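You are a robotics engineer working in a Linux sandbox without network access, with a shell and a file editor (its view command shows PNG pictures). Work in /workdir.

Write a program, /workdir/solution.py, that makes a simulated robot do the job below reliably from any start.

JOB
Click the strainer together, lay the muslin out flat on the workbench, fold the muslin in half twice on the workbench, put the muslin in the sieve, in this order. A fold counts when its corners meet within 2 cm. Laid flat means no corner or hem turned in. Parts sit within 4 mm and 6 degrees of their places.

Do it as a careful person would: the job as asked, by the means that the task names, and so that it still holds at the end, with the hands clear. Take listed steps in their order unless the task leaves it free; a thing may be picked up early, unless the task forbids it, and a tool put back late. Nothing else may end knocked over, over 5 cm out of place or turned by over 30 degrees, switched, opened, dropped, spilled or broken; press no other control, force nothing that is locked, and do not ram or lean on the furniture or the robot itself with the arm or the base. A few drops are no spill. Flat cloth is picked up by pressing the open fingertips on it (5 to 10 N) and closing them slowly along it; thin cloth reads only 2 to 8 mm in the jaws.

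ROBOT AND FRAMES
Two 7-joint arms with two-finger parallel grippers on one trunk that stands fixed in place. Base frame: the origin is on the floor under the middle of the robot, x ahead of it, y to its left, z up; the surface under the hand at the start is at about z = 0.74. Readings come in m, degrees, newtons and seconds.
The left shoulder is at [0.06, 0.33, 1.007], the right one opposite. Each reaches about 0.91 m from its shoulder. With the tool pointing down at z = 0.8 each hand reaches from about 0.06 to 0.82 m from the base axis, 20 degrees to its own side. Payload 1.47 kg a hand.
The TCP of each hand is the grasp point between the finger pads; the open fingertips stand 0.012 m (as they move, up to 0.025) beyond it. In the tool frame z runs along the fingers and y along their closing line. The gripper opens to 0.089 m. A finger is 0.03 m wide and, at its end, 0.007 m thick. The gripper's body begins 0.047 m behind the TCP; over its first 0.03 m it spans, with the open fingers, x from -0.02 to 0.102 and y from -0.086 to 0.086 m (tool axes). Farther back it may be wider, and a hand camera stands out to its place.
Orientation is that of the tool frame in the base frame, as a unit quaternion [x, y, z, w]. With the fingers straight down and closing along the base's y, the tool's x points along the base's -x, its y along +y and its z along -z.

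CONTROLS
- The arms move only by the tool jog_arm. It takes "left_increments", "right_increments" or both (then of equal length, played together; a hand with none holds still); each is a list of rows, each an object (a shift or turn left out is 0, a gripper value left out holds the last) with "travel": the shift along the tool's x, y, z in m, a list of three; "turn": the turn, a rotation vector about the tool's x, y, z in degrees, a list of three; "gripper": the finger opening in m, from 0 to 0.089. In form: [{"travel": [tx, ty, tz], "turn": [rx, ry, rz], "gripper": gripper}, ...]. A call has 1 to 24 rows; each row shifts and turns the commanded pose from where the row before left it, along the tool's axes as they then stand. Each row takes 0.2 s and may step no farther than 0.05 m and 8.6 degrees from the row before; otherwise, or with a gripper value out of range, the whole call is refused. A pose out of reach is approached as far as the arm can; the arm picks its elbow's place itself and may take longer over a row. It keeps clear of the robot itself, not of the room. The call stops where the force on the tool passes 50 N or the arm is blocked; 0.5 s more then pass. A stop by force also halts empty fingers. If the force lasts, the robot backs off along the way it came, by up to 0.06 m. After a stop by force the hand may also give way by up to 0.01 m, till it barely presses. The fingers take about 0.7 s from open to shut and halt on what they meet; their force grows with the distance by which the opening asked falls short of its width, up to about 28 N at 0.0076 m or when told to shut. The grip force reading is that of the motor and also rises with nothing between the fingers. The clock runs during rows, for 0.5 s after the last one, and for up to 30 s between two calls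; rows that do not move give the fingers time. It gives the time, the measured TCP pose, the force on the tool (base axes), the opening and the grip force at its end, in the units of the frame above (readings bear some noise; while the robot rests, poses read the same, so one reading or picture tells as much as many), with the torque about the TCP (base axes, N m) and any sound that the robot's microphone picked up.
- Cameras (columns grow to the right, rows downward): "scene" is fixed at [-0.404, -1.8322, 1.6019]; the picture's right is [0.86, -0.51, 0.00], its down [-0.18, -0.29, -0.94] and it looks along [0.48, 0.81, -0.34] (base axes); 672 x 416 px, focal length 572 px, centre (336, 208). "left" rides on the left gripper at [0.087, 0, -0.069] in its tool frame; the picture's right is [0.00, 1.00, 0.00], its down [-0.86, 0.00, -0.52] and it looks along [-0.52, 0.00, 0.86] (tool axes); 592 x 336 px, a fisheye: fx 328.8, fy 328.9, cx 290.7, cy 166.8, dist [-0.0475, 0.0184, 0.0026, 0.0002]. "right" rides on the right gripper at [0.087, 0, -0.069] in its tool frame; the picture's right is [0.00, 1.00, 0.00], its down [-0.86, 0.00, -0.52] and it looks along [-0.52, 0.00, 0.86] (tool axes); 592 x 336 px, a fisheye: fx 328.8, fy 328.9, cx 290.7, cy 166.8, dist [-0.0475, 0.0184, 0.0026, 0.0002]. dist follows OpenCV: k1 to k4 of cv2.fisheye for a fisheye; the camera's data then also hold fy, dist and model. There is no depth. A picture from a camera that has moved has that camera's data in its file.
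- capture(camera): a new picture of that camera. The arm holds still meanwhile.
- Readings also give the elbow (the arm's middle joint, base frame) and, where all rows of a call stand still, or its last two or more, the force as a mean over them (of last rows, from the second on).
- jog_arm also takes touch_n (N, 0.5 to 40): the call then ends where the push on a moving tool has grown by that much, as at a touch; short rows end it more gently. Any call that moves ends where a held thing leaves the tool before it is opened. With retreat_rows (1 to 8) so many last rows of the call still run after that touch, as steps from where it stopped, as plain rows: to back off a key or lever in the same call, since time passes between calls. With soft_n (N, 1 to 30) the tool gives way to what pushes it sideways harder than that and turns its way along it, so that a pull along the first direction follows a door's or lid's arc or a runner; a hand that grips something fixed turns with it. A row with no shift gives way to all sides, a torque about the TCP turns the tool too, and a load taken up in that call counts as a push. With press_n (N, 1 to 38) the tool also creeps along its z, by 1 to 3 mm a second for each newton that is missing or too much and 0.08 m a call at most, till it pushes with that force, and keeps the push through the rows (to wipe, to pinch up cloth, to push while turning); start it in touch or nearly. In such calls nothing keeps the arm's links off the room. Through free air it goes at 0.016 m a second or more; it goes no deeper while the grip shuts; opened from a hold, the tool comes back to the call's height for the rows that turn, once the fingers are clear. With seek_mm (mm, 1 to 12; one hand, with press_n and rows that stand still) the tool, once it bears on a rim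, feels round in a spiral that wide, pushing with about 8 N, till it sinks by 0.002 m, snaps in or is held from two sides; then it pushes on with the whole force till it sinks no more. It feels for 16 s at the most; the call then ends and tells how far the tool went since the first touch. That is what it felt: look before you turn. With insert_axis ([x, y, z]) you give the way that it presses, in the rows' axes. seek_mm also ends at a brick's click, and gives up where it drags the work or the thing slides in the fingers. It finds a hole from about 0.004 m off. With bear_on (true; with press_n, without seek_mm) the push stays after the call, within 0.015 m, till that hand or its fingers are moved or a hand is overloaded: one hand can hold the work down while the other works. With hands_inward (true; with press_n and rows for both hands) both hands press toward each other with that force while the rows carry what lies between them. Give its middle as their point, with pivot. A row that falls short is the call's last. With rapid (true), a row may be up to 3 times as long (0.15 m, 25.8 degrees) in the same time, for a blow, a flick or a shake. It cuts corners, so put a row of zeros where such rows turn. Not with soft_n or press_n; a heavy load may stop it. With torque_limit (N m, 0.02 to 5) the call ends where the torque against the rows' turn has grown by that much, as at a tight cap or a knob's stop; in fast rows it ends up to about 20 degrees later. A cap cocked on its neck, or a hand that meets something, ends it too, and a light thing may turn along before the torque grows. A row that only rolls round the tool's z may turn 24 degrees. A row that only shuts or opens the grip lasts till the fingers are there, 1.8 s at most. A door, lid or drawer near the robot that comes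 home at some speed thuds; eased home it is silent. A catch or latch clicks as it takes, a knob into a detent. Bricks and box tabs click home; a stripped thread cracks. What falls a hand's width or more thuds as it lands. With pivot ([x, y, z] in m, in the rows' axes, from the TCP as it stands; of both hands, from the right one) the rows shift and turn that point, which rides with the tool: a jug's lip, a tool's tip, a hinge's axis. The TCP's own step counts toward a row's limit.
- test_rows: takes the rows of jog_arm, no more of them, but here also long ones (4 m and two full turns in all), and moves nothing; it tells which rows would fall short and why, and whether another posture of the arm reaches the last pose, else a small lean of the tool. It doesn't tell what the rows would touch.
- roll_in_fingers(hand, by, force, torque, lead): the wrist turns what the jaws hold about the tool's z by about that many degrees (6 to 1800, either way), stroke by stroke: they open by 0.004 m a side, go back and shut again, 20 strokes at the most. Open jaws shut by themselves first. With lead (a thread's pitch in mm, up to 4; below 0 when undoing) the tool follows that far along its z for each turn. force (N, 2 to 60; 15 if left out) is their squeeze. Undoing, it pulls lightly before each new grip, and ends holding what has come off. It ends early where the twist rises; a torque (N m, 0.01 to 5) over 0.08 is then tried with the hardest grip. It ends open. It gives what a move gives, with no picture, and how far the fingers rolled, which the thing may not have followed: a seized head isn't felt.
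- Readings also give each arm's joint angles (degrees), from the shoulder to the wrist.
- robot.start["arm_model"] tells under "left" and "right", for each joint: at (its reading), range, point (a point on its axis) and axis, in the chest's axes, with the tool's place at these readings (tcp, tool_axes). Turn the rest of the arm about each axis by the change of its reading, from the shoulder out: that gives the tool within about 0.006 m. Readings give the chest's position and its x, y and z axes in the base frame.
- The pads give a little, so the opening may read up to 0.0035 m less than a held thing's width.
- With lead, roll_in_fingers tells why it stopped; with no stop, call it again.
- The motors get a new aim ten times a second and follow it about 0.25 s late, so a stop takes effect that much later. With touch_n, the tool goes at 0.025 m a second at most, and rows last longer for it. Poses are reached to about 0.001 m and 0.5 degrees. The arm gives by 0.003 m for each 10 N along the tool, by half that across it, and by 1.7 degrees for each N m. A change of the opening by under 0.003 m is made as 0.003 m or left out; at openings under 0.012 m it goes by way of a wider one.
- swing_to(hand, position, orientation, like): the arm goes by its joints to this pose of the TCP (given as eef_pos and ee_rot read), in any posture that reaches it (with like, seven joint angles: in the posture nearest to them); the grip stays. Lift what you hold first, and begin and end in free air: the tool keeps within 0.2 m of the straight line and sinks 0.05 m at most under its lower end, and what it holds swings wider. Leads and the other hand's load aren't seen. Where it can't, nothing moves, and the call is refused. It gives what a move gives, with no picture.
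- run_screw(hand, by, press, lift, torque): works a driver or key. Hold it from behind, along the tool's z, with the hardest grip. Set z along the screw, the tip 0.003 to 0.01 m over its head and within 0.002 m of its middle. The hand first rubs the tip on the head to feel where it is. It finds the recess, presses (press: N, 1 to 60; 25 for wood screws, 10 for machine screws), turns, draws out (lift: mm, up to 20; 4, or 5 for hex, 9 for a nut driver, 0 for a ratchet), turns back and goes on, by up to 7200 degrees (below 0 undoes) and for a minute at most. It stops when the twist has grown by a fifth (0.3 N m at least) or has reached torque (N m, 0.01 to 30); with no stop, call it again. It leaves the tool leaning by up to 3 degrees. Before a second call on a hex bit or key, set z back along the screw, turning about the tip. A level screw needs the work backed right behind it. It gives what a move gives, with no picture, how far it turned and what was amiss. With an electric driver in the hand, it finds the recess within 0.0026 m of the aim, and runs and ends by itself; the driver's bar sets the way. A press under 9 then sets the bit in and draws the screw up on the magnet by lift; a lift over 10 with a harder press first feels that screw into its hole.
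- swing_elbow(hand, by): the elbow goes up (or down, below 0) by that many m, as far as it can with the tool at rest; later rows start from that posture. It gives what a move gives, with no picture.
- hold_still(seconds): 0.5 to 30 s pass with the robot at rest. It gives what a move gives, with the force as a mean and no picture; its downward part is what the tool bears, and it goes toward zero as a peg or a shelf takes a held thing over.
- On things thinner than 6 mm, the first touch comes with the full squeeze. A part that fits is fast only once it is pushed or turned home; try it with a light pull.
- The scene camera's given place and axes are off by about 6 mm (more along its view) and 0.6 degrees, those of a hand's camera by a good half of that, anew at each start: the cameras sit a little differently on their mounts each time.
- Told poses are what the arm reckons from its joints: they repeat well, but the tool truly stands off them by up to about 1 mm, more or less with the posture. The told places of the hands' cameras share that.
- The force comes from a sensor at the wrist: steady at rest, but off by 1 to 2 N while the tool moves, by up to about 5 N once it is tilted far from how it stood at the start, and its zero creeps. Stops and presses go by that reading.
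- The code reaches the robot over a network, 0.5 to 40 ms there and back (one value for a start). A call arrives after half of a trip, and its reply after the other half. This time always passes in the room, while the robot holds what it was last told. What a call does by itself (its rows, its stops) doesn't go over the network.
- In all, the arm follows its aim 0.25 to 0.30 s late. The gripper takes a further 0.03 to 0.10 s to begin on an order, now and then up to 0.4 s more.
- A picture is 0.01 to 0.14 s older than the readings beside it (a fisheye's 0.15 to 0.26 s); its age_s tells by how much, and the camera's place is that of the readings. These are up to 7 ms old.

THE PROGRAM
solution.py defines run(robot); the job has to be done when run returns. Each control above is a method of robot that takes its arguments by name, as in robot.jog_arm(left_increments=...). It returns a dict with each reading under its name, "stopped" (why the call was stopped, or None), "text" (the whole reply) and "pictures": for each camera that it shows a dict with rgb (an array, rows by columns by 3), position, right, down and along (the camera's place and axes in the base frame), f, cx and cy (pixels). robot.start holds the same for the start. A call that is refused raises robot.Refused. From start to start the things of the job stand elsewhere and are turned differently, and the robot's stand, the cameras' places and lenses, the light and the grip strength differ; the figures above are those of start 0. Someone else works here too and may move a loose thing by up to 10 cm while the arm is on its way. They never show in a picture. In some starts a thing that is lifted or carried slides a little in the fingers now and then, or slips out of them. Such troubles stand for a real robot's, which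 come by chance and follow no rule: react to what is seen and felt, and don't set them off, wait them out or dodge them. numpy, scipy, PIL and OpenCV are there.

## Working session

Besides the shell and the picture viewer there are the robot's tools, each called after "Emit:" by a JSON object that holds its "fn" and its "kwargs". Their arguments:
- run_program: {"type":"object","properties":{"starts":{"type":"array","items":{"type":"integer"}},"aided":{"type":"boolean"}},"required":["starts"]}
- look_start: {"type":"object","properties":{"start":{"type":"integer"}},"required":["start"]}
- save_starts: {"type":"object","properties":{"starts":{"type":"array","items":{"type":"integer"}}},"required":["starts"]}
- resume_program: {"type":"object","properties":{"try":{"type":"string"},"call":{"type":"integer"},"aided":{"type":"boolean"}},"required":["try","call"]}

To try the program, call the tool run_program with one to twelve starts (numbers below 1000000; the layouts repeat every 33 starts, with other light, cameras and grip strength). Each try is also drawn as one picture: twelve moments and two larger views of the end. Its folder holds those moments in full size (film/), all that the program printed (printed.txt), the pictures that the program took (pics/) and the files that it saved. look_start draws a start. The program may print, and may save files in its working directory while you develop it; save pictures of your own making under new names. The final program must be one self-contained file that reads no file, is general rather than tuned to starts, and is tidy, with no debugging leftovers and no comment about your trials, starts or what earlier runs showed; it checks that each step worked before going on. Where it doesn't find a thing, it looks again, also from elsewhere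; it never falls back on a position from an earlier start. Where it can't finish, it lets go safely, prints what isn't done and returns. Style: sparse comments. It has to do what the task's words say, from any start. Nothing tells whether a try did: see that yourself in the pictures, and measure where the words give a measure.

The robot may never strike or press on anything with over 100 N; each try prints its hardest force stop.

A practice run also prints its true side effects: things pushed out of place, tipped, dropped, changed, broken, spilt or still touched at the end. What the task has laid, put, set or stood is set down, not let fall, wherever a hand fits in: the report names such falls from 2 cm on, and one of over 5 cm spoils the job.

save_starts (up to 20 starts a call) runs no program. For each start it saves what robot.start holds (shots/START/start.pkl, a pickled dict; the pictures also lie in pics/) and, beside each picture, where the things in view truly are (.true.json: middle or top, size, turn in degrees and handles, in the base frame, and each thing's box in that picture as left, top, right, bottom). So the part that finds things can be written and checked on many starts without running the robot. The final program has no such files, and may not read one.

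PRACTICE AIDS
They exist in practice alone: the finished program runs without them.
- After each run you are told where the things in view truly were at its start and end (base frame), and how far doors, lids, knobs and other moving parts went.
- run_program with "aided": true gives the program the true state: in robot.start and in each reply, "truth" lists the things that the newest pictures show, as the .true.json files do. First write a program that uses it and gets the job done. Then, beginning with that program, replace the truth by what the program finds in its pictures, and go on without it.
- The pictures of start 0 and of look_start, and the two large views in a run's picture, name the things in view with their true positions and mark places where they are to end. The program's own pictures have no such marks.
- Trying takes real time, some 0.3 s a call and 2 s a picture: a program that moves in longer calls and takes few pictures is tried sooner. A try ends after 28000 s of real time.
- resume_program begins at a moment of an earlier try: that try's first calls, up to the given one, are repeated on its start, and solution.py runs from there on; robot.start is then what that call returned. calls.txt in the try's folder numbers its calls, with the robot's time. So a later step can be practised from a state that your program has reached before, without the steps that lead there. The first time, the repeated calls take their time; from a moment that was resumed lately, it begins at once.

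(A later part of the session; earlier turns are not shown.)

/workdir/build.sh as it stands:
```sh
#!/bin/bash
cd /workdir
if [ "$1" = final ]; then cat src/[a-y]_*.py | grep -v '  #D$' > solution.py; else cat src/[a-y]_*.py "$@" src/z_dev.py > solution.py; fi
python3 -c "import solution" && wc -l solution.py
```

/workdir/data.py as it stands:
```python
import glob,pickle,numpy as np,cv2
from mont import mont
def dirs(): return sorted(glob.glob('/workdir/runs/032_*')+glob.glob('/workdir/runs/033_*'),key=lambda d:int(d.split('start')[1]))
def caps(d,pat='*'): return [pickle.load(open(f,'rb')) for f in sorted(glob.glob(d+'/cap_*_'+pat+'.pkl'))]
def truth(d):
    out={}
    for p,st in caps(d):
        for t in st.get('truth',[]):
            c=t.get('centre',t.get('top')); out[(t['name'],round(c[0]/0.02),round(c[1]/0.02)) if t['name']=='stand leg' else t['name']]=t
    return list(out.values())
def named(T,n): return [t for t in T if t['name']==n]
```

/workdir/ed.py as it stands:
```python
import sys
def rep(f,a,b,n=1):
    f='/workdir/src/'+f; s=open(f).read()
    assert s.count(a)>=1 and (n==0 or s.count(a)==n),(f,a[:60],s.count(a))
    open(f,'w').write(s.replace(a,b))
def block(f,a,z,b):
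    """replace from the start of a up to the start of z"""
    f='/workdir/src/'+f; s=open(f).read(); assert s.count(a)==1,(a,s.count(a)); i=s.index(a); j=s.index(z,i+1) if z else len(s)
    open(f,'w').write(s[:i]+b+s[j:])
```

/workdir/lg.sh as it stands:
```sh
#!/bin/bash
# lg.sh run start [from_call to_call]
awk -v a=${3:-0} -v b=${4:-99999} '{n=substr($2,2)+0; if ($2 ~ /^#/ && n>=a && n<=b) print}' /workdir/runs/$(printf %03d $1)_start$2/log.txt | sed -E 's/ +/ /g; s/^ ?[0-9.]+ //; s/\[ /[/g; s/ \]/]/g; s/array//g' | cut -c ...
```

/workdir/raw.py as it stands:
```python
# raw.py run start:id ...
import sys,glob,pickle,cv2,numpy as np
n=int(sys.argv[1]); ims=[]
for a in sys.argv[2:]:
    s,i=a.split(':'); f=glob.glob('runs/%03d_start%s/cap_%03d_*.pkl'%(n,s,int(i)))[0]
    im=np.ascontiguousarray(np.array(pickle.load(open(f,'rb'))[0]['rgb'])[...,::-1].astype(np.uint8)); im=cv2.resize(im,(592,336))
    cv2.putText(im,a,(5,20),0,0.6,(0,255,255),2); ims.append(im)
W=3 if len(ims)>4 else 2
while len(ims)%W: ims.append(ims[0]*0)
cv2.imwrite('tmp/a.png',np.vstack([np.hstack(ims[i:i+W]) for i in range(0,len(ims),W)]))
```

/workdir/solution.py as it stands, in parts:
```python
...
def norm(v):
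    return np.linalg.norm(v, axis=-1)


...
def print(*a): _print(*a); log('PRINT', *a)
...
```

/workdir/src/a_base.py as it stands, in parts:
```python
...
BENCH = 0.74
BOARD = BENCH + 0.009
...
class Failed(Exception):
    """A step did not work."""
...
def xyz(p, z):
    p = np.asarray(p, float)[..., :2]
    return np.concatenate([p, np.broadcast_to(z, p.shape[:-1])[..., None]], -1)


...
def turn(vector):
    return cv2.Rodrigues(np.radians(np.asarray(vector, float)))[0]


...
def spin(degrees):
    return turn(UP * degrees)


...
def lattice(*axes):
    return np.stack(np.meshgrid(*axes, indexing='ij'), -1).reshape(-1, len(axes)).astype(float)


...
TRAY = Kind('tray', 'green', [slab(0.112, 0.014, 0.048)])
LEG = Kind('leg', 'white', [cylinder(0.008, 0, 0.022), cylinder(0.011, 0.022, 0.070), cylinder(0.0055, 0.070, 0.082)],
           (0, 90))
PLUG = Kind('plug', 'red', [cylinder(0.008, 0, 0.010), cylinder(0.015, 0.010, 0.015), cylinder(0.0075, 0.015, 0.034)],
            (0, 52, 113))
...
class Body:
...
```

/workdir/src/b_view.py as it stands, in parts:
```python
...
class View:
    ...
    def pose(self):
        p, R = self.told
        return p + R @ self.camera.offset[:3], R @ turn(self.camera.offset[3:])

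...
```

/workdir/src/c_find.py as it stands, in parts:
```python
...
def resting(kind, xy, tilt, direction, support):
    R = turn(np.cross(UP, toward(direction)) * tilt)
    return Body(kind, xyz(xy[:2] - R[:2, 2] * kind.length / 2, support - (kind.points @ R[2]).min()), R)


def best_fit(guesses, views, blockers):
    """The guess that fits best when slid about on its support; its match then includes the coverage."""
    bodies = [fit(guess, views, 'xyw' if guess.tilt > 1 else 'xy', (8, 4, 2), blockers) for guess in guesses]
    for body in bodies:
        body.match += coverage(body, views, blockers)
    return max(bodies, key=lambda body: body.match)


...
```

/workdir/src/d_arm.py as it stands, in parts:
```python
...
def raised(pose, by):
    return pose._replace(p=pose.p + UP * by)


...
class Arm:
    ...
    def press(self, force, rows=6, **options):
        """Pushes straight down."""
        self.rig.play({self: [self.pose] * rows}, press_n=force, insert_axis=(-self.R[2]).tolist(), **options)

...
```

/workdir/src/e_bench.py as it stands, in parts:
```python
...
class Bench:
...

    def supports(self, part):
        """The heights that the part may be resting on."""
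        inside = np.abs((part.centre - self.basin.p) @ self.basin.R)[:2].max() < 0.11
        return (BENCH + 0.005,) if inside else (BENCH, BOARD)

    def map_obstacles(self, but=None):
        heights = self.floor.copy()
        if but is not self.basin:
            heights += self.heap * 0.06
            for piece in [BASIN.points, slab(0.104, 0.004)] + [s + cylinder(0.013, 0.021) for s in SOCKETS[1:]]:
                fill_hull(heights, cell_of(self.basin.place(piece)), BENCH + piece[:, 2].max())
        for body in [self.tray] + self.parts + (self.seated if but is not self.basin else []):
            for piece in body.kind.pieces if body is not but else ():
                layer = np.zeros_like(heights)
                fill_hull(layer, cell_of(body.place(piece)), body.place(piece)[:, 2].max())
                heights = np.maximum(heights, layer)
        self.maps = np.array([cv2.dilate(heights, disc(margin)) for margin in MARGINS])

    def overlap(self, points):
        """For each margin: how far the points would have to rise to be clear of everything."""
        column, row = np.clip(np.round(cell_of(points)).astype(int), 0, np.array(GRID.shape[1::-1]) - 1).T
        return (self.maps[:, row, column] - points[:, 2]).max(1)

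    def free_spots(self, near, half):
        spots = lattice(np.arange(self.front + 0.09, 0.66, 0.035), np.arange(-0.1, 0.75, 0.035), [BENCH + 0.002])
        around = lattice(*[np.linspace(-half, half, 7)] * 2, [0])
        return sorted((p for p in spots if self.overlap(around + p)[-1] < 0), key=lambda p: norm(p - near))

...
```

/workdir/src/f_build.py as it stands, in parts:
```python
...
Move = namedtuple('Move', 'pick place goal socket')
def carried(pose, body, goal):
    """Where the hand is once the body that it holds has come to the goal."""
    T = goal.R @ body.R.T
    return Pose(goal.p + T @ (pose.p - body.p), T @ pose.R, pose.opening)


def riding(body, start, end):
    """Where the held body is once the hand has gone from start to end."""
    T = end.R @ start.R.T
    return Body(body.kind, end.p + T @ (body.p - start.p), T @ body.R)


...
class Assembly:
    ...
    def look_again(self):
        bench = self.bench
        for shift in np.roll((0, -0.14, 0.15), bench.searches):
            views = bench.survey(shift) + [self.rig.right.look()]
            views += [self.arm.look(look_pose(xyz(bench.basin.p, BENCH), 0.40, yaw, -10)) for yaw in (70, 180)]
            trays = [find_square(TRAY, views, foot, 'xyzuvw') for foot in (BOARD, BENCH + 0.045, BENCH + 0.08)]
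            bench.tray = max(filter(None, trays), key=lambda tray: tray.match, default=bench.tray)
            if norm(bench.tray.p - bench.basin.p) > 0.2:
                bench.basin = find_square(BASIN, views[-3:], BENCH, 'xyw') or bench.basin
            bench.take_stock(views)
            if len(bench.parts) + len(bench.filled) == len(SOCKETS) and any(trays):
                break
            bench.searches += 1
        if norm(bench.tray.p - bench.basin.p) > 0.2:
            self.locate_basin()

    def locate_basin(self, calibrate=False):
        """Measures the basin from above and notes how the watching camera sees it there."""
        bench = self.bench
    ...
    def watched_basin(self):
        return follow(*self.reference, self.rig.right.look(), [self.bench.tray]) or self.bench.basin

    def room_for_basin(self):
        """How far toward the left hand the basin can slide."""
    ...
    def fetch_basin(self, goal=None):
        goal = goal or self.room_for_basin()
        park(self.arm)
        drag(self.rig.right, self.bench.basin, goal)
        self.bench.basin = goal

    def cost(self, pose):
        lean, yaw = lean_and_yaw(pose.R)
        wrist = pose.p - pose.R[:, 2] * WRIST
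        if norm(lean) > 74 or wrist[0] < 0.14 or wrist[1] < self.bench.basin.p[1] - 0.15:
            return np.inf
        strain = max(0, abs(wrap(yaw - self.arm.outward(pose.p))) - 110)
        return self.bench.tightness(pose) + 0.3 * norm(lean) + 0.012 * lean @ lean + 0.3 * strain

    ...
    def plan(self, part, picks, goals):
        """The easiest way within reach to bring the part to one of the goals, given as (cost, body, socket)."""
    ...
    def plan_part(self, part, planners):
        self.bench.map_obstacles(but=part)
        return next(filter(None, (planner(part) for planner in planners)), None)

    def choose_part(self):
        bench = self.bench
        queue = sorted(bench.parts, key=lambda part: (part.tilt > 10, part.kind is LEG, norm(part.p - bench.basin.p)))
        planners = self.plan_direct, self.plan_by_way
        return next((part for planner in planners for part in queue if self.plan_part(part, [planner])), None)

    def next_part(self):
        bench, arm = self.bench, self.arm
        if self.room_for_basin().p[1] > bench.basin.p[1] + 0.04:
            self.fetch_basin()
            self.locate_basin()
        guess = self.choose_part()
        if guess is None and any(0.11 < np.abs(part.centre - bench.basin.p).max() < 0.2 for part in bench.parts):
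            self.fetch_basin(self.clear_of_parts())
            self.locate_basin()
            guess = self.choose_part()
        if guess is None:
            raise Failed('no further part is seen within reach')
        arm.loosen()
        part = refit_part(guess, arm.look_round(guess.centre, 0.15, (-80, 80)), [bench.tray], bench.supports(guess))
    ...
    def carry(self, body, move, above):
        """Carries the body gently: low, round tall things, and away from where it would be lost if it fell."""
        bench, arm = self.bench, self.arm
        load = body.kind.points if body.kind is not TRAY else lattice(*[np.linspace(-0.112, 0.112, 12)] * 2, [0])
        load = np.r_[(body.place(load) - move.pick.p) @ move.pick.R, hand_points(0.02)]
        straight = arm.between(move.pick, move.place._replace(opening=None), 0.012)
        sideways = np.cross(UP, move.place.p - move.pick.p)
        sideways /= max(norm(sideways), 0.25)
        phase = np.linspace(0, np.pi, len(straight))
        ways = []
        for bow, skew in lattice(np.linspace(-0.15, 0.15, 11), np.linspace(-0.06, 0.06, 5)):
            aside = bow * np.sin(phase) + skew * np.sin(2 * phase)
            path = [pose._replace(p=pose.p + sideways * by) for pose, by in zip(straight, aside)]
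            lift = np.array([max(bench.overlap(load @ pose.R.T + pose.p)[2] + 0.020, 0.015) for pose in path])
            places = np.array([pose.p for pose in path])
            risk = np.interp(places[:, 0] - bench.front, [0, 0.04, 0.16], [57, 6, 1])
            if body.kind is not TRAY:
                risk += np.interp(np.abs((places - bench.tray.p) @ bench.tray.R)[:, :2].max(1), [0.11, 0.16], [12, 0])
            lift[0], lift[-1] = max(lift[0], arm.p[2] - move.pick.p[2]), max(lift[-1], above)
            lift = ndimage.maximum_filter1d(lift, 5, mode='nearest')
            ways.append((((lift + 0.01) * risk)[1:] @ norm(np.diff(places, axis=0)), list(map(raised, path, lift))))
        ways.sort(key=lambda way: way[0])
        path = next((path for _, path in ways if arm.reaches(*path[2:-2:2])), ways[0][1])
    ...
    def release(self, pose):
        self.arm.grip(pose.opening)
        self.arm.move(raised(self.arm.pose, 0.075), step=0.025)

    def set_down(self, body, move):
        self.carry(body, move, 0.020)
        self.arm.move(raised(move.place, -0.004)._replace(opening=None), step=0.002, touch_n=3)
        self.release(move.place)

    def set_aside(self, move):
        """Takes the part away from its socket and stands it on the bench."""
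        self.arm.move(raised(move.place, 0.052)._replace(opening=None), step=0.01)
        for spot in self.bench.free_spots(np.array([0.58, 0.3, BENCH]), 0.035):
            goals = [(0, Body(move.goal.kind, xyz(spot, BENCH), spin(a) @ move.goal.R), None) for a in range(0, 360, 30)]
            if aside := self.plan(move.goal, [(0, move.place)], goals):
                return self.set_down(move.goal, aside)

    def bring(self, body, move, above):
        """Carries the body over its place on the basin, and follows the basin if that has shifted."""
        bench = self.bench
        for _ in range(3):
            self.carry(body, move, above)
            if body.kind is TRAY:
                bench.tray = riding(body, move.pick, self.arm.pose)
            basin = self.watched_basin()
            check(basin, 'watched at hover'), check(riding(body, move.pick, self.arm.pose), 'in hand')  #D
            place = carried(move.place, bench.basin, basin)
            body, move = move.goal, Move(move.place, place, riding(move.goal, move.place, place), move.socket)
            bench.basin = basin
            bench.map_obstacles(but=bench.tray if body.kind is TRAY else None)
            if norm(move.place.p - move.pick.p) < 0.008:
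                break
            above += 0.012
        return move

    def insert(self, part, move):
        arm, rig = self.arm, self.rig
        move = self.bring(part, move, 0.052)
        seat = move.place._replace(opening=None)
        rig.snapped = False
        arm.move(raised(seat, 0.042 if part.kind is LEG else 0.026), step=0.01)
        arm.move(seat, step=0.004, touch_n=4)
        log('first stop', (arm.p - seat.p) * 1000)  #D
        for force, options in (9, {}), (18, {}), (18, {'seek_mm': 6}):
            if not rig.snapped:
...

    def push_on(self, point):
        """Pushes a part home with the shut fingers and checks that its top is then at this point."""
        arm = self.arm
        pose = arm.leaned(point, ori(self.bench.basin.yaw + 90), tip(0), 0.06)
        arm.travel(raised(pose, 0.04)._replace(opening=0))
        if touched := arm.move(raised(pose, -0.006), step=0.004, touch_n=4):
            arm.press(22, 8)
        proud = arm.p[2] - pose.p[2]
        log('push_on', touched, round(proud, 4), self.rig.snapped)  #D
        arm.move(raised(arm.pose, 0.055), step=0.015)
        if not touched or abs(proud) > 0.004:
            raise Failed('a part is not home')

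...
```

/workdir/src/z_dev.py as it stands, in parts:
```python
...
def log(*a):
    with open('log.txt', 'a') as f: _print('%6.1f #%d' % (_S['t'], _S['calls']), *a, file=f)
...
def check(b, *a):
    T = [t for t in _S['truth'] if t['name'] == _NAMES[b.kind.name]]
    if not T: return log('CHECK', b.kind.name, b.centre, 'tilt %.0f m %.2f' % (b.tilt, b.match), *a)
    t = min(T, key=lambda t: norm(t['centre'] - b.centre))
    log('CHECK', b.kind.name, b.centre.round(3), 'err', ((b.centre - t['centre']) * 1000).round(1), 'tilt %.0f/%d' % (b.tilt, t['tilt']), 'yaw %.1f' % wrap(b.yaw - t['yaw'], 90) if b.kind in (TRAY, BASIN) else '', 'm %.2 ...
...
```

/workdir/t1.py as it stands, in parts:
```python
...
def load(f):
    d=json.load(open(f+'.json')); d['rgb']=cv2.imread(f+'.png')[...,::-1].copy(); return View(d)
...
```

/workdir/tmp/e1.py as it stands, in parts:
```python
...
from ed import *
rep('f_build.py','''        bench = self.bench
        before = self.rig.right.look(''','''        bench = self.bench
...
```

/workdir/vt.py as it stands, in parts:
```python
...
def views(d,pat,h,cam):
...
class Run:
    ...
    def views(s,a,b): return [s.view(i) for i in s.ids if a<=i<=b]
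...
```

View /workdir/tmp/a.png

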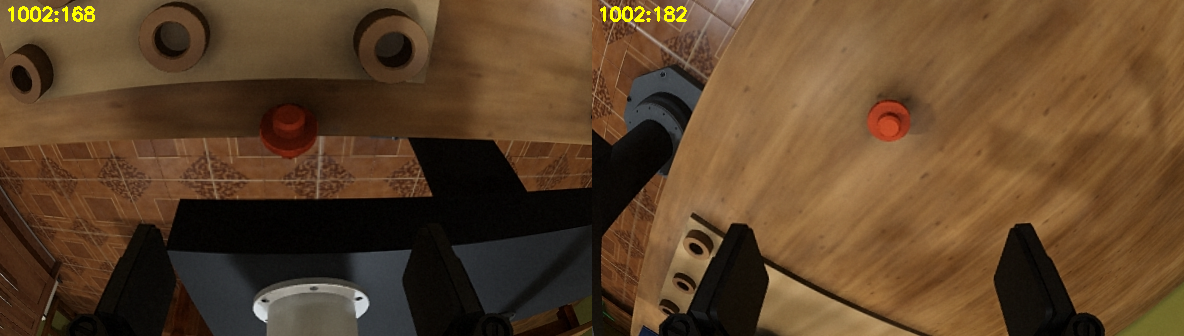

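```bash
cd /workdir; for f in runs/0[4-8]*/log.txt; do grep -A12 'plan plug None' $f | grep -E 'plan plug None|picked' | sed -E 's/ +/ /g; s/array//g; s/.*None//; s/.*picked/picked/' | cut -c1-48 | tr '\n' ' ' | sed "s|^|${f:5:13} |; s|$|\n|"; done; cat vt.py
```

```text
053_start12/l  [(([0.2972, 0.3522, 0.7732]), 10, 180, 8), (([0 picked 0.0209  [(([0.4032, 0.7402, 0.7744]), 45, -179, 0), (([ picked 0.0209 
053_start20/l  [(([0.5372, 0.161 , 0.7743]), 45, -89, 30), (([ picked 0.0209 
058_start20/l  [(([0.5371, 0.1609, 0.7743]), 45, -89, 30), (([ picked 0.0209 
058_start5/lo  [(([0.4889, 0.2976, 0.7833]), 45, 67, 30), (([0 picked 0.0204 
063_start152/  [(([0.5372, 0.1614, 0.7744]), 45, -89, 8), (([0 picked 0.0203 
063_start161/  [(([0.2839, 0.3595, 0.777 ]), 18, -168, 30), (( picked 0.0203 
064_start152/  [(([0.5371, 0.1612, 0.7743]), 45, -89, 30), (([ picked 0.0203 
064_start161/  [(([0.2823, 0.3592, 0.7758]), 10, -170, 150), ( picked 0.0209 
068_start149/  [(([0.5326, 0.3216, 0.7822]), 10, -39, 8), (([0 picked 0.0204  [(([0.4623, 0.7066, 0.7744]), 45, -57, 0), (([0 picked 0.0204 
074_start177/  [(([0.293 , 0.3512, 0.771 ]), 0, 180, 30), (([0 picked 0.0203  [(([0.4018, 0.7318, 0.7744]), 45, 178, 0), (([0 picked 0.0203  [(([0.3742, 0.2581, 0.7744]), 15, -63, 8), (([0 picked 0.0248  [(([0.3996, 0.7397, 0.7744]), 45, -180, 0), (([ picked 0.0206 
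074_start191/  [(([0.3849, 0.2887, 0.7744]), 45, 105, 30), (([ picked 0.0205 
086_start1002  [(([0.2978, 0.352 , 0.7732]), 10, 179, 8), (([0 picked 0.0203 
086_start1019  [(([0.2823, 0.3594, 0.7758]), 10, -170, 150), ( picked 0.0208 
import glob,time
exec(''.join(open(f).read() for f in sorted(glob.glob('/workdir/src/[a-y]_*.py'))))
from data import dirs,caps,truth,named,mont,pickle
np.set_printoptions(precision=4,suppress=True,linewidth=200)
def views(d,pat,h,cam):
    return [View(p,cam,np.array(st[h+'_eef_pos']),Rotation.from_quat(st[h+'_ee_rot']).as_matrix(),st[h+'_opening']) for p,st in caps(d,pat)]
def body_of(t):
    k={'catch basin':BASIN,'mesh tray':TRAY,'stand leg':LEG,'drain plug':PLUG}[t['name']]
    R=spin(t['yaw'])@turn([t['tilt'] if t['tilt']>10 else 0,0,0])
    return Body(k,np.array(t['centre'])-R[:,2]*k.length/2,R)
def draw(v,bodies,f=None,z=1):
    im=(v.rgb[...,::-1] if f is None else np.dstack([np.clip(getattr(v,f)*200,0,255)]*3)).astype(np.uint8).copy()
    im[v.clear<1]//=2; im[v.clear<1]+=np.uint8([40,0,40])
    im=cv2.resize(im,None,fx=z,fy=z,interpolation=cv2.INTER_CUBIC)
    for b in bodies:
        for u in v.project(b.place(v.outline(b)[0])):
            x,y=((u+0.5)*z-0.5).round().astype(int)
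            if 0<=x<im.shape[1] and 0<=y<im.shape[0]: im[y,x]=(255,255,0)
    return im
def crop(v,b,f=None,size=0.06,px=300):
    uv=v.project(b.centre); k=size*330/norm(v.pose()[0]-b.centre); z=px/2/k
    im=(v.rgb[...,::-1] if f is None else np.dstack([np.clip(getattr(v,f)*200,0,255)]*3)).astype(np.uint8).copy()
    M=np.array([[z,0,px/2-uv[0]*z],[0,z,px/2-uv[1]*z]]); im=cv2.warpAffine(im,M,(px,px),flags=cv2.INTER_CUBIC)
    for u in v.project(b.place(v.outline(b)[0])): cv2.circle(im,tuple(((M@np.r_[u,1])*16).astype(int).tolist()),10,(255,200,0),-1,cv2.LINE_AA,4)
    return im
log=check=cloth=lambda *a:None
import os,re
class Run:
    def __init__(s,n,start=None):
        s.d=sorted(glob.glob('/workdir/runs/%03d_start%s'%(n,'*' if start is None else start)))[0]; s.cam={h:Camera() for h in HANDS}
        s.files={int(os.path.basename(f).split('_')[1]):f for f in glob.glob(s.d+'/cap_*.pkl')}; s.ids=sorted(s.files); s.log=open(s.d+'/log.txt').read()
        for h in HANDS:
            k=[i for i in s.ids if h in os.path.basename(s.files[i])]
            if k: s.view(k[0])
        for h,m in zip(('right','left'),re.findall(r'CHECK basin.* m \S+ \[(.*)\]',s.log)): s.cam[h].offset=np.array(m.split(),float)*[.001,.001,.001,1,1,1]
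    def view(s,i):
        p,st=pickle.load(open(s.files[i],'rb')); h=s.files[i][:-4].split('_')[-1]
        v=View(p,s.cam[h],np.array(st[h+'_eef_pos']),Rotation.from_quat(st[h+'_ee_rot']).as_matrix(),st[h+'_opening']); v.truth=st.get('truth',[]); v.i=i; return v
    def views(s,a,b): return [s.view(i) for i in s.ids if a<=i<=b]
def label(im,t):
    im=np.ascontiguousarray(im); cv2.putText(im,str(t),(3,15),0,0.55,(0,255,255),1); return im
def fake_rig():
    from truth import start
    class R_: pass
    r=R_(); r.start=start(0); return Rig(r)
def rebuild(r):
    rig=fake_rig(); b=Bench(rig)
    R=[r.view(i) for i in r.ids if 'right' in r.files[i][-10:]][:5]; L=[r.view(i) for i in r.ids if 'left' in r.files[i][-10:]]
    V=L[:7]; b.basin=b.home=find_square(BASIN,R,BENCH,'xyw'); b.tray=find_square(TRAY,V,BOARD,'xyzw'); b.board=find_board(V,b.tray,b.basin); b.map_floor(V,R); b.take_stock(V)
    return rig,b,L
def showmap(b,k=0,extra=()):
    im=cv2.applyColorMap(np.uint8(np.clip((b.maps[k]-0.73)*2500,0,255)),cv2.COLORMAP_TURBO)
    for p in extra: cv2.circle(im,tuple(cell_of(p).round().astype(int).tolist()),1,(255,255,255),-1)
    return np.ascontiguousarray(im[20:380,300:760][::-1,::-1])
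```

```bash
cd /workdir; cat > mv2.py <<'EOF'
import glob,json,cv2,sys,numpy as np
for n in sys.argv[1:]:
  for d in sorted(glob.glob('runs/%03d_start*'%int(n))):
    last=None; out=[]
    for f in sorted(glob.glob(d+'/pics/*_right.png')):
        j=json.load(open(f[:-3]+'json')); im=cv2.imread(f).astype(float); m=(im[...,0]>im[...,2]*1.6+8); m[:,450:]=0; m[:,:140]=0
        if m.sum()<500: continue
        ys,xs=np.nonzero(m); b=np.percentile(ys,99.5); p=np.array(j['position'])
        if last is not None and np.linalg.norm(p-last[0])<0.002 and abs(b-last[1])>12: out.append((f[-13:-10],round(b-last[1])))
        last=p,b
    print(d[5:],out,end='; ')
EOF
python3 mv2.py 85 86 84 74; echo; grep -n "def run" -A22 runs/038_start2/solution.py | sed -n 1,10p >/dev/null; grep -E '^ *[0-9.]+ #(17[0-9]|18[0-5]) ' runs/038_start2/log.txt | sed -E 's/ +/ /g' | cut -c1-130
```

```text
085_start1000 [('501', -29)]; 085_start1001 []; 085_start1002 [('105', 98), ('119', 19), ('241', 146), ('310', 30)]; 085_start1003 [('517', -28)]; 085_start1004 []; 085_start1005 []; 085_start1006 []; 085_start1007 [('476', -28)]; 085_start1008 []; 085_start1009 []; 085_start1010 []; 085_start1011 []; 086_start1002 []; 086_start1012 []; 086_start1013 [('452', -30)]; 086_start1014 []; 086_start1015 [('473', -27)]; 086_start1016 []; 086_start1017 [('452', -26)]; 086_start1018 [('473', -28)]; 086_start1019 [('547', -26)]; 086_start1020 []; 086_start1021 [('453', -29)]; 086_start1022 []; 084_start168 [('761', -25)]; 084_start184 []; 084_start201 []; 084_start205 [('450', -27)]; 084_start211 [('465', -27)]; 084_start217 []; 084_start36 []; 084_start52 []; 074_start167 []; 074_start168 []; 074_start173 []; 074_start174 []; 074_start176 []; 074_start177 []; 074_start180 []; 074_start184 []; 074_start186 [];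 074_start191 []; 074_start193 [('475', -27)]; 074_start197 []; 
 270.4 #170 . l [0.5446 0.5486 0.9408] [ 6 15 -33 105 9 63 74] F [-0.3, 0.2, -0.6] g 0.0888 0.1 
 271.4 #172 refit [0.5426 0.5476 0.79 ] 0 1.3 free [0.5426 0.5476 0.7913] 0 1.24
 271.4 #172 CHECK leg [0.543 0.548 0.79 ] err [ 0.6 -0.4 0. ] tilt 0/0 m 1.30
 271.4 #172 plan leg 2 [(array([0.5426, 0.5476, 0.808 ]), 0, -165, 0), (array([0.4397, 0.1124, 0.805 ]), 0, 135, 0)]
 275.9 #173 . l [0.5423 0.5482 0.8775] [ -2 18 -24 111 9 53 -16] F [-0.1, 0.0, -0.2] g 0.0888 0.0 
 276.9 #175 before pick [0.4304 0.8934 0. ] 0.3055555555555556
 278.1 #176 . l [0.5424 0.5479 0.8778] [ -2 18 -24 111 9 53 -16] F [-0.3, 0.1, -0.2] g 0.0381 0.1 
 281.6 #177 . l [0.5425 0.5473 0.8083] [ -4 25 -22 114 13 44 -18] F [-0.2, 0.3, -0.2] g 0.0381 0.0 {'touch_n': 6}
 282.7 #178 . l [0.5426 0.5473 0.8082] [ -4 25 -22 114 13 44 -18] F [-0.2, 0.2, -0.3] g 0.0221 27.9 
 282.7 #178 picked 0.0221
 282.7 #178 carry [[543, 548, 822], [551, 497, 836], [557, 447, 822], [559, 399, 822], [556, 351, 822], [547, 305, 843], [531, 260
 288.3 #179 . l [0.5461 0.3052 0.8438] [ 13 13 -10 123 3 44 -16] F [-0.4, 0.5, -0.7] g 0.0216 27.8 
 293.0 #180 . l [0.4387 0.1122 0.8415] [ 26 5 4 134 0 41 -15] F [-0.5, 0.6, -0.5] g 0.0216 27.6 
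 294.1 #182 CHECK basin [0.517 0.004 0.758] err [ 1.2 -0.7 0. ] tilt 0/0 yaw -0.4 m 0.88 watched at hover
 294.1 #182 CHECK leg [0.439 0.112 0.824] err [ 0.8 -0.7 15.5] tilt 0/0 m 0.00 in hand
 294.1 #182 carry [[440, 112, 849], [425, 75, 849]]
 296.5 #183 . l [0.4248 0.0744 0.8416] [ 29 6 6 132 -1 42 -3] F [-0.2, 0.1, -0.5] g 0.0216 28.1 
 297.5 #185 CHECK basin [ 0.518 -0.023 0.758] err [1.5 0.4 0. ] tilt 0/0 yaw -0.7 m 0.86 watched at hover
 297.5 #185 CHECK leg [0.425 0.075 0.824] err [ 0.8 -0.3 15.5] tilt 0/0 m 0.00 in hand
 297.5 #185 carry [[425, 75, 849], [418, 36, 849]]
```

```bash
cd /workdir; python3 - <<'EOF'
import cv2,numpy as np
ims=[]
for f,(x,y) in (('105',(200,115)),('108',(205,235)),('241',(362,130)),('310',(330,150))):
    im=cv2.imread(f'runs/085_start1002/pics/{f}_right.png')[y-55:y+55,x-50:x+50]
    im=cv2.resize(np.uint8(255*(im/255.)**0.65),None,fx=4,fy=4,interpolation=cv2.INTER_CUBIC); ims.append(im)
cv2.imwrite('tmp/a.png',np.hstack(ims))
EOF
grep -h 'CHECK \(leg\|plug\).*in hand' runs/0[3-8]*/log.txt | sed -E 's/.*CHECK (leg|plug).*err \[ *(\S+) +(\S+) +(\S+) *\] tilt [0-9]+\/([0-9]+).*/\1 \2 \3 \4 \5/' | awk '{n++; if ($4>3||$4<-3||$5>3) printf "%s | ", $0} END{print "\n" n}'; grep -h 'tray stop' runs/0[6-8]*/log.txt | sed -E 's/.*\[ *(\S+) +(\S+) +(\S+) *\]/\3/' | awk '{printf "%d\n",$1}' | sort -n | uniq -c | tr '\n' ';'; grep -h 'CHECK tray.* 0.00 in hand' runs/0[5-8]*/log.txt | sed -E 's/.*CHECK (tray).*err \[ *(\S+) +(\S+) +(\S+) *\] tilt [0-9]+\/([0-9]+).*/\1 \2 \3 \4 \5/' | awk '{n++; if ($4>3||$4<-3||$5>3) printf "%s | ", $0} END{print "\n" n}'
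```

```text
leg -1.3 2.7 4.1 0 | leg -5.8 -3.4 15.5 1 | leg -0.7 -0.2 3.3 0 | plug -0.7 -3. -0.7 31 | leg -0.5 0.9 2.2 7 | leg -1. 0.3 3.8 2 | leg 1.9 2.5 0.4 6 | leg 0.2 0.9 3.4 7 | plug -0. -0.4 3.9 1 | leg 0. -0.1 3.2 0 | leg -0.3 0.1 3.1 0 | plug 0.3 0.6 4.3 0 | plug -0.1 -0. 3.7 0 | plug 0.2 0.2 -0.1 5 | leg 0.8 -0.7 15.5 0 | leg 0.8 -0.3 15.5 0 | leg 1.5 -1. 15.7 0 | leg 1.4 -0.8 15.5 0 | plug -3. 2.3 5.5 4 | plug 0.3 0.5 3.4 1 | leg 3.9 -4.5 21.1 0 | leg 1.5 -4.4 23.4 0 | leg -1. 0.4 3.3 0 | plug -2.5 1.2 0.8 5 | leg 0.1 0.1 4. 0 | plug 0.8 1.4 2. 4 | leg 1.2 -1.9 5.4 0 | plug -0.1 -0.5 3.4 0 | leg -0.1 1.6 19.4 0 | plug 0.8 0.1 3.4 2 | plug -0.2 -0.2 8.6 179 | plug 0.4 0.1 8.7 177 | plug 0.4 -0.8 8.9 178 | plug 0.4 -0.2 9.2 178 | plug 0.1 -0.2 9.5 179 | plug 0.7 0.1 8.9 179 | leg -0.2 -0.4 3.5 0 | leg 0.5 0.5 3.1 0 | 
618
     43 0;      9 1;      3 2;      3 3;      1 4;      3 5;      5 6;      3 7;      1 8;      2 9;      1 10;      4 11;      1 12;tray -1.3 0.7 7.3 1 | tray -0.9 -0.4 8.2 1 | tray 1.9 0.1 8.3 1 | tray -1.3 -1.3 7.9 1 | tray 1.9 -0.9 6.8 1 | tray -0.5 0.6 6. 1 | tray -0.2 1.2 3.7 1 | tray -1.4 -1.5 7.3 1 | tray -0.4 -0.5 6.6 1 | tray -0.2 0.6 7.2 1 | tray 0.4 0.7 4.3 1 | 
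99
```

View /workdir/tmp/a.png

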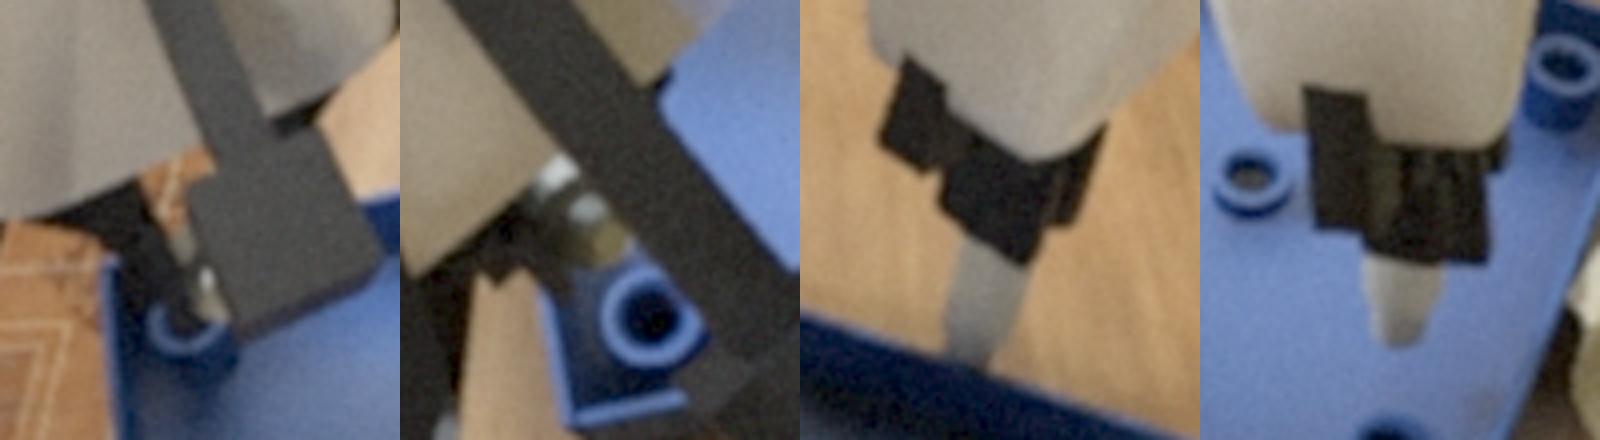

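```bash
cd /workdir; python3 - <<'EOF'
import glob,re,numpy as np
out=[]
for f in sorted(glob.glob('runs/0[6-8]*/log.txt')):
    L=open(f).read().split('\n')
    for i,l in enumerate(L):
        if 'tray stop' in l:
            F=[float(re.search(r'F \[.*, (\S+)\] g',x)[1]) for x in L[i-4:i] if ' . l ' in x][-2:]
            out.append((round(F[1]-F[0],1),round(float(l.split()[-1].strip(']') or l.split()[-2]),1)))
print(sorted(out))
EOF
```

```text
[(-0.5, 0.0), (-0.5, 6.9), (-0.4, -0.4), (-0.4, 6.6), (-0.3, 0.7), (-0.3, 1.1), (-0.3, 9.1), (-0.2, 5.9), (-0.2, 7.0), (-0.1, 0.2), (-0.1, 3.9), (-0.1, 4.6), (-0.1, 5.9), (-0.1, 6.0), (-0.1, 6.2), (-0.1, 7.7), (-0.1, 8.1), (0.0, -0.1), (0.0, 0.2), (0.0, 0.3), (0.0, 10.2), (0.1, -0.4), (0.1, -0.3), (0.1, 7.9), (0.2, -0.2), (0.2, -0.1), (0.2, -0.1), (0.2, -0.0), (0.2, 0.2), (0.2, 0.2), (0.2, 0.8), (0.2, 0.9), (0.2, 1.1), (0.3, 0.6), (0.4, 0.7), (0.5, -0.1), (0.5, -0.0), (0.5, 0.1), (0.5, 12.5), (0.6, 0.4), (0.6, 3.5), (0.7, -0.3), (0.7, 0.8), (0.7, 2.3), (0.7, 5.8), (0.7, 7.9), (0.8, -0.2), (0.9, -0.0), (0.9, 0.1), (0.9, 3.6), (0.9, 9.5), (1.0, -0.2), (1.0, 0.8), (1.0, 2.7), (1.0, 11.3), (1.1, -0.1), (1.1, 0.7), (1.1, 11.7), (1.2, -0.4), (1.2, 0.4), (1.2, 0.8), (1.2, 11.7), (1.2, 11.9), (1.3, -0.5), (1.3, 0.6), (1.3, 0.7), (1.4, 0.8), (1.4, 1.2), (1.5, 0.2), (1.5, 0.7), (2.3, 0.6), (2.6, 1.0), (2.8, 1.1), (3.2, 0.7), (3.3, 1.4), (3.3, 1.4), (3.6, 1.6), (4.3, 1.6), (4.9, 2.1)]
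```

```bash
cd /workdir; cat > t40.py <<'EOF'
from vt import *
from multiprocessing import Pool
def job(d):
    n=int(d[5:8]); s=int(d.split('start')[1]); out=[]
    try: r=Run(n,s)
    except Exception: return out
    for m in re.finditer(r'#(\d+) refit.*\n.*CHECK plug \[(.*?)\] err \[(.*?)\] tilt (\d+)/(\d+)',r.log):
        i=int(m[1]); V=r.views(i-3,i); xy=np.array(m[2].split(),float)
        if len(V)<2: continue
        sc={}
        for tilt in (0,52,113,179):
            for z in (BENCH,BOARD):
                sc[tilt,z>BENCH]=best_fit([resting(PLUG,xy,tilt,a,z) for a in range(0,360 if 0<tilt<170 else 1,45)],V,[]).match
        o=sorted(sc,key=lambda k:-sc[k]); true=min((0,52,113,179),key=lambda t:abs(t-int(m[5])))
        good=max(v for k,v in sc.items() if k[0]==true); bad=max((v,k) for k,v in sc.items() if k[0]!=true)
        out.append((round(good-bad[0],2),d[5:],i,true,round(good,2),bad[1],round(max(sc[179,0],sc[179,1]),2)))
    return out
if __name__=='__main__':
    ds=[d for d in sorted(glob.glob('runs/0[6-8]*_start*')) if os.path.exists(d+'/log.txt')]
    R=sorted(sum(Pool(8).map(job,ds),[]))
    print(len(R))
    for x in R[:16]: print(*x)
EOF
nproc; time python3 t40.py
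```

```text
2
98
-0.42 083_start3 108 0 1.21 (179, True) 1.64
-0.34 074_start168 113 0 1.1 (179, True) 1.43
-0.27 083_start168 108 0 1.09 (179, True) 1.35
-0.21 084_start168 108 0 1.09 (179, True) 1.31
-0.13 074_start167 72 0 1.67 (179, False) 1.8
-0.13 084_start168 164 0 1.1 (179, True) 1.23
-0.1 083_start52 108 0 1.39 (179, False) 1.5
-0.08 068_start159 71 0 1.71 (179, False) 1.79
-0.08 074_start174 71 0 1.77 (179, False) 1.85
-0.07 064_start134 72 0 1.83 (179, False) 1.89
-0.07 068_start145 73 0 1.73 (179, False) 1.8
-0.07 084_start217 109 0 1.12 (179, True) 1.19
-0.07 084_start52 109 0 1.49 (179, False) 1.55
-0.07 086_start1014 72 0 1.77 (179, False) 1.84
-0.06 063_start146 71 0 1.68 (179, False) 1.73
-0.06 064_start136 127 0 1.67 (179, False) 1.73
real	0m31.212s
user	0m59.134s
sys	0m0.469s
```

```bash
cd /workdir; cat > tmp/e2.py <<'EOF'
import sys; sys.path.insert(0,'/workdir')
from ed import *
block('f_build.py','    def set_down(self','    def push_on(self','''    def set_down(self, body, move):
        self.carry(body, move, 0.030)
        self.arm.move(raised(move.place, -0.004)._replace(opening=None), step=0.002, touch_n=3)
        self.release(move.place)

    def set_aside(self, move):
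        """Takes the part away from its socket to the bench. A plug is laid on its side, which shows what way up it is."""
        part, kind = move.goal, move.goal.kind
        self.arm.move(raised(move.place, 0.066)._replace(opening=None), step=0.01)
        turns = [spin(yaw) @ turn(move.place.R[:, 1] * tilt) @ part.R
                 for yaw, tilt in lattice(range(0, 360, 30), (-52, 52) if kind is PLUG else [0])]
        for spot in self.bench.free_spots(np.array([0.55, 0.42, BENCH]), 0.035):
            goals = [(0, Body(kind, xyz(spot, BENCH - (kind.points @ R[2]).min()), R), None) for R in turns]
            if aside := self.plan(part, [(0, move.place)], goals):
                return self.set_down(part, aside)

    def bring(self, body, move, above):
        """Carries the body over its place on the basin; gives the move that is left if the basin has shifted."""
        bench = self.bench
        self.carry(body, move, above)
        if body.kind is TRAY:
            bench.tray = riding(body, move.pick, self.arm.pose)
        basin = self.watched_basin()
        check(basin, 'watched at hover'), check(riding(body, move.pick, self.arm.pose), 'in hand')  #D
        place = carried(move.place, bench.basin, basin)
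        bench.basin = basin
        bench.map_obstacles(but=bench.tray if body.kind is TRAY else None)
        return Move(move.place, place, riding(move.goal, move.place, place), move.socket)

    def insert(self, part, planned):
        arm, rig = self.arm, self.rig
        move = self.bring(part, planned, 0.052)
        if norm(move.place.p - planned.place.p) > 0.01:
            self.set_aside(planned)
            raise Failed('the basin has shifted')
        seat = move.place._replace(opening=None)
        rig.snapped = False
        arm.move(raised(seat, 0.042 if part.kind is LEG else 0.026), step=0.01)
        arm.move(seat, step=0.004, touch_n=4)
        log('first stop', (arm.p - seat.p) * 1000)  #D
        for force, options in (9, {}), (18, {}), (18, {'seek_mm': 6}), (24, {}):
            if not rig.snapped:
                arm.press(force, 8, **options)
        log('pressed', (arm.p - seat.p) * 1000, rig.snapped)  #D
        if not rig.snapped:
            self.set_aside(move)
            raise Failed(f'the {part.kind.name} did not click in')
        self.release(move.place)
        self.bench.filled.add(move.socket)

''')
rep('f_build.py','''            lift = np.array([max(bench.overlap(load @ pose.R.T + pose.p)[2] + 0.020, 0.015) for pose in path])
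''','''            lift = np.array([max(bench.overlap(load @ pose.R.T + pose.p)[2], -0.005) for pose in path])
            lift += np.interp(lift, [0, 0.012], [0.020, 0.020 + sag])
''')
rep('f_build.py','''        phase = np.linspace(0, np.pi, len(straight))
''','''        phase = np.linspace(0, np.pi, len(straight))
        sag = 0.015 * (body.kind is LEG)  # A leg may slide a long way down in the fingers.
''')
rep('f_build.py','''        planners = self.plan_direct, self.plan_by_way
        return next((part for planner in planners for part in queue if self.plan_part(part, [planner])), None)
''','''        rounds = product([list(filter(bench.in_basin, queue)), queue], [self.plan_direct, self.plan_by_way])
        return next((part for parts, planner in rounds for part in parts if self.plan_part(part, [planner])), None)
''')
rep('f_build.py','''        if self.room_for_basin().p[1] > bench.basin.p[1] + 0.04:
            self.fetch_basin()
            self.locate_basin()
        guess''','''        self.centre_basin()
        guess''')
rep('f_build.py','''    def cost(self, pose):''','''    def centre_basin(self):
        if norm((self.room_for_basin().p - self.bench.basin.p) * [0.6, 1, 1]) > 0.04:
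            self.fetch_basin()
            self.locate_basin()

    def cost(self, pose):''')
rep('f_build.py','''> 0.2:
            self.locate_basin()
''','''> 0.2:
            self.locate_basin()
            self.centre_basin()
''')
block('e_bench.py','    def supports(self','    def map_obstacles','''    def in_basin(self, part):
        return np.abs((part.centre - self.basin.p) @ self.basin.R)[:2].max() < 0.11

    def supports(self, part):
        """The heights that the part may be resting on."""
        return (BENCH + 0.005,) if self.in_basin(part) else (BENCH, BOARD)

''')
EOF
python3 tmp/e2.py; ./build.sh; W=170 ./lg.sh 84 168 106 115;  W=170 ./lg.sh 84 168 164 171; python3 raw.py 84 168:108 168:111
```

```text
1962 solution.py
#106 . l [0.3546 0.3573 0.9084] [-69 -57 56 152 46 75 41] F [0.1, 0.5, 0.0] g 0.0888 0.0 
#108 refit [0.3556 0.3568 0.757] 0 1.65 free [0.3554 0.3572 0.7602] 0 1.84
#108 CHECK plug [0.356 0.357 0.757] err [0.6 -0.2 0.] tilt 0/0 m 1.65
#108 plan plug 0 [(([0.3556, 0.3568, 0.784]), 0, 150, 0), (([0.4684, 0.0327, 0.79]), 0, 105, 0)]
#109 . l [0.3559 0.3567 0.8544] [-46 -31 44 159 28 49 -57] F [0.1, 0.7, -0.1] g 0.0888 0.1 
#111 before pick [-1.287 0.624 0.] 0.8271604938271605
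#112 . l [0.3558 0.3569 0.8545] [-46 -31 43 159 29 49 -57] F [-0.1, 0.3, -0.5] g 0.0308 0.1 
#113 . l [0.3565 0.3572 0.796] [-50 -18 50 162 26 32 -54] F [-0.3, -0.4, 0.8] g 0.0308 0.0 {'touch_n': 6}
#114 . l [0.3547 0.3568 0.8536] [-44 -31 42 160 27 48 -56] F [0.1, 0.2, -0.5] g 0.0308 0.1 
#114 PRINT trying again: the fingers met something over the plug
#115 . l [0.3547 0.3568 0.8535] [-44 -31 42 160 27 48 -56] F [0.1, 0.3, -0.3] g 0.0448 0.1 
#164 refit [0.3655 0.3855 0.757] 0 1.55 free [0.3655 0.3859 0.7602] 0 1.82
#164 CHECK plug [0.365 0.386 0.76] err [-0.5 -0.1 3.2] tilt 0/0 m 1.82
#164 plan plug 0 [(([0.3655, 0.3859, 0.7872]), 0, 165, 0), (([0.4684, 0.0327, 0.79]), 0, 120, 0)]
#165 . l [0.3656 0.3859 0.8569] [-1 -21 -10 158 -6 44 -21] F [0.0, 0.2, -0.3] g 0.0884 0.0 
#167 before pick [0.3883 -0.2382 0.] 0.7283950617283951
#168 . l [0.3657 0.3859 0.8572] [-1 -22 -10 158 -6 44 -21] F [-0.2, 0.0, -0.5] g 0.0312 0.0 
#169 . l [0.3658 0.3855 0.7872] [0 -8 -11 161 -3 27 -23] F [-0.1, 0.2, -0.3] g 0.0312 0.0 {'touch_n': 6}
#170 . l [0.3667 0.3862 0.7876] [0 -8 -11 161 -3 27 -23] F [-0.2, 0.2, -0.6] g 0.0112 28.2 
#170 picked 0.0112
#170 carry [[365, 386, 827], [413, 350, 828], [455, 313, 828], [486, 273, 895], [505, 229, 896], [509, 181, 876], [501, 129, 841], [484, 74, 809]]
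#171 . l [0.5074 0.2036 0.8957] [14 4 2 124 0 52 -25] F [-0.2, -0.1, -0.5] g 0.0108 28.0 
```

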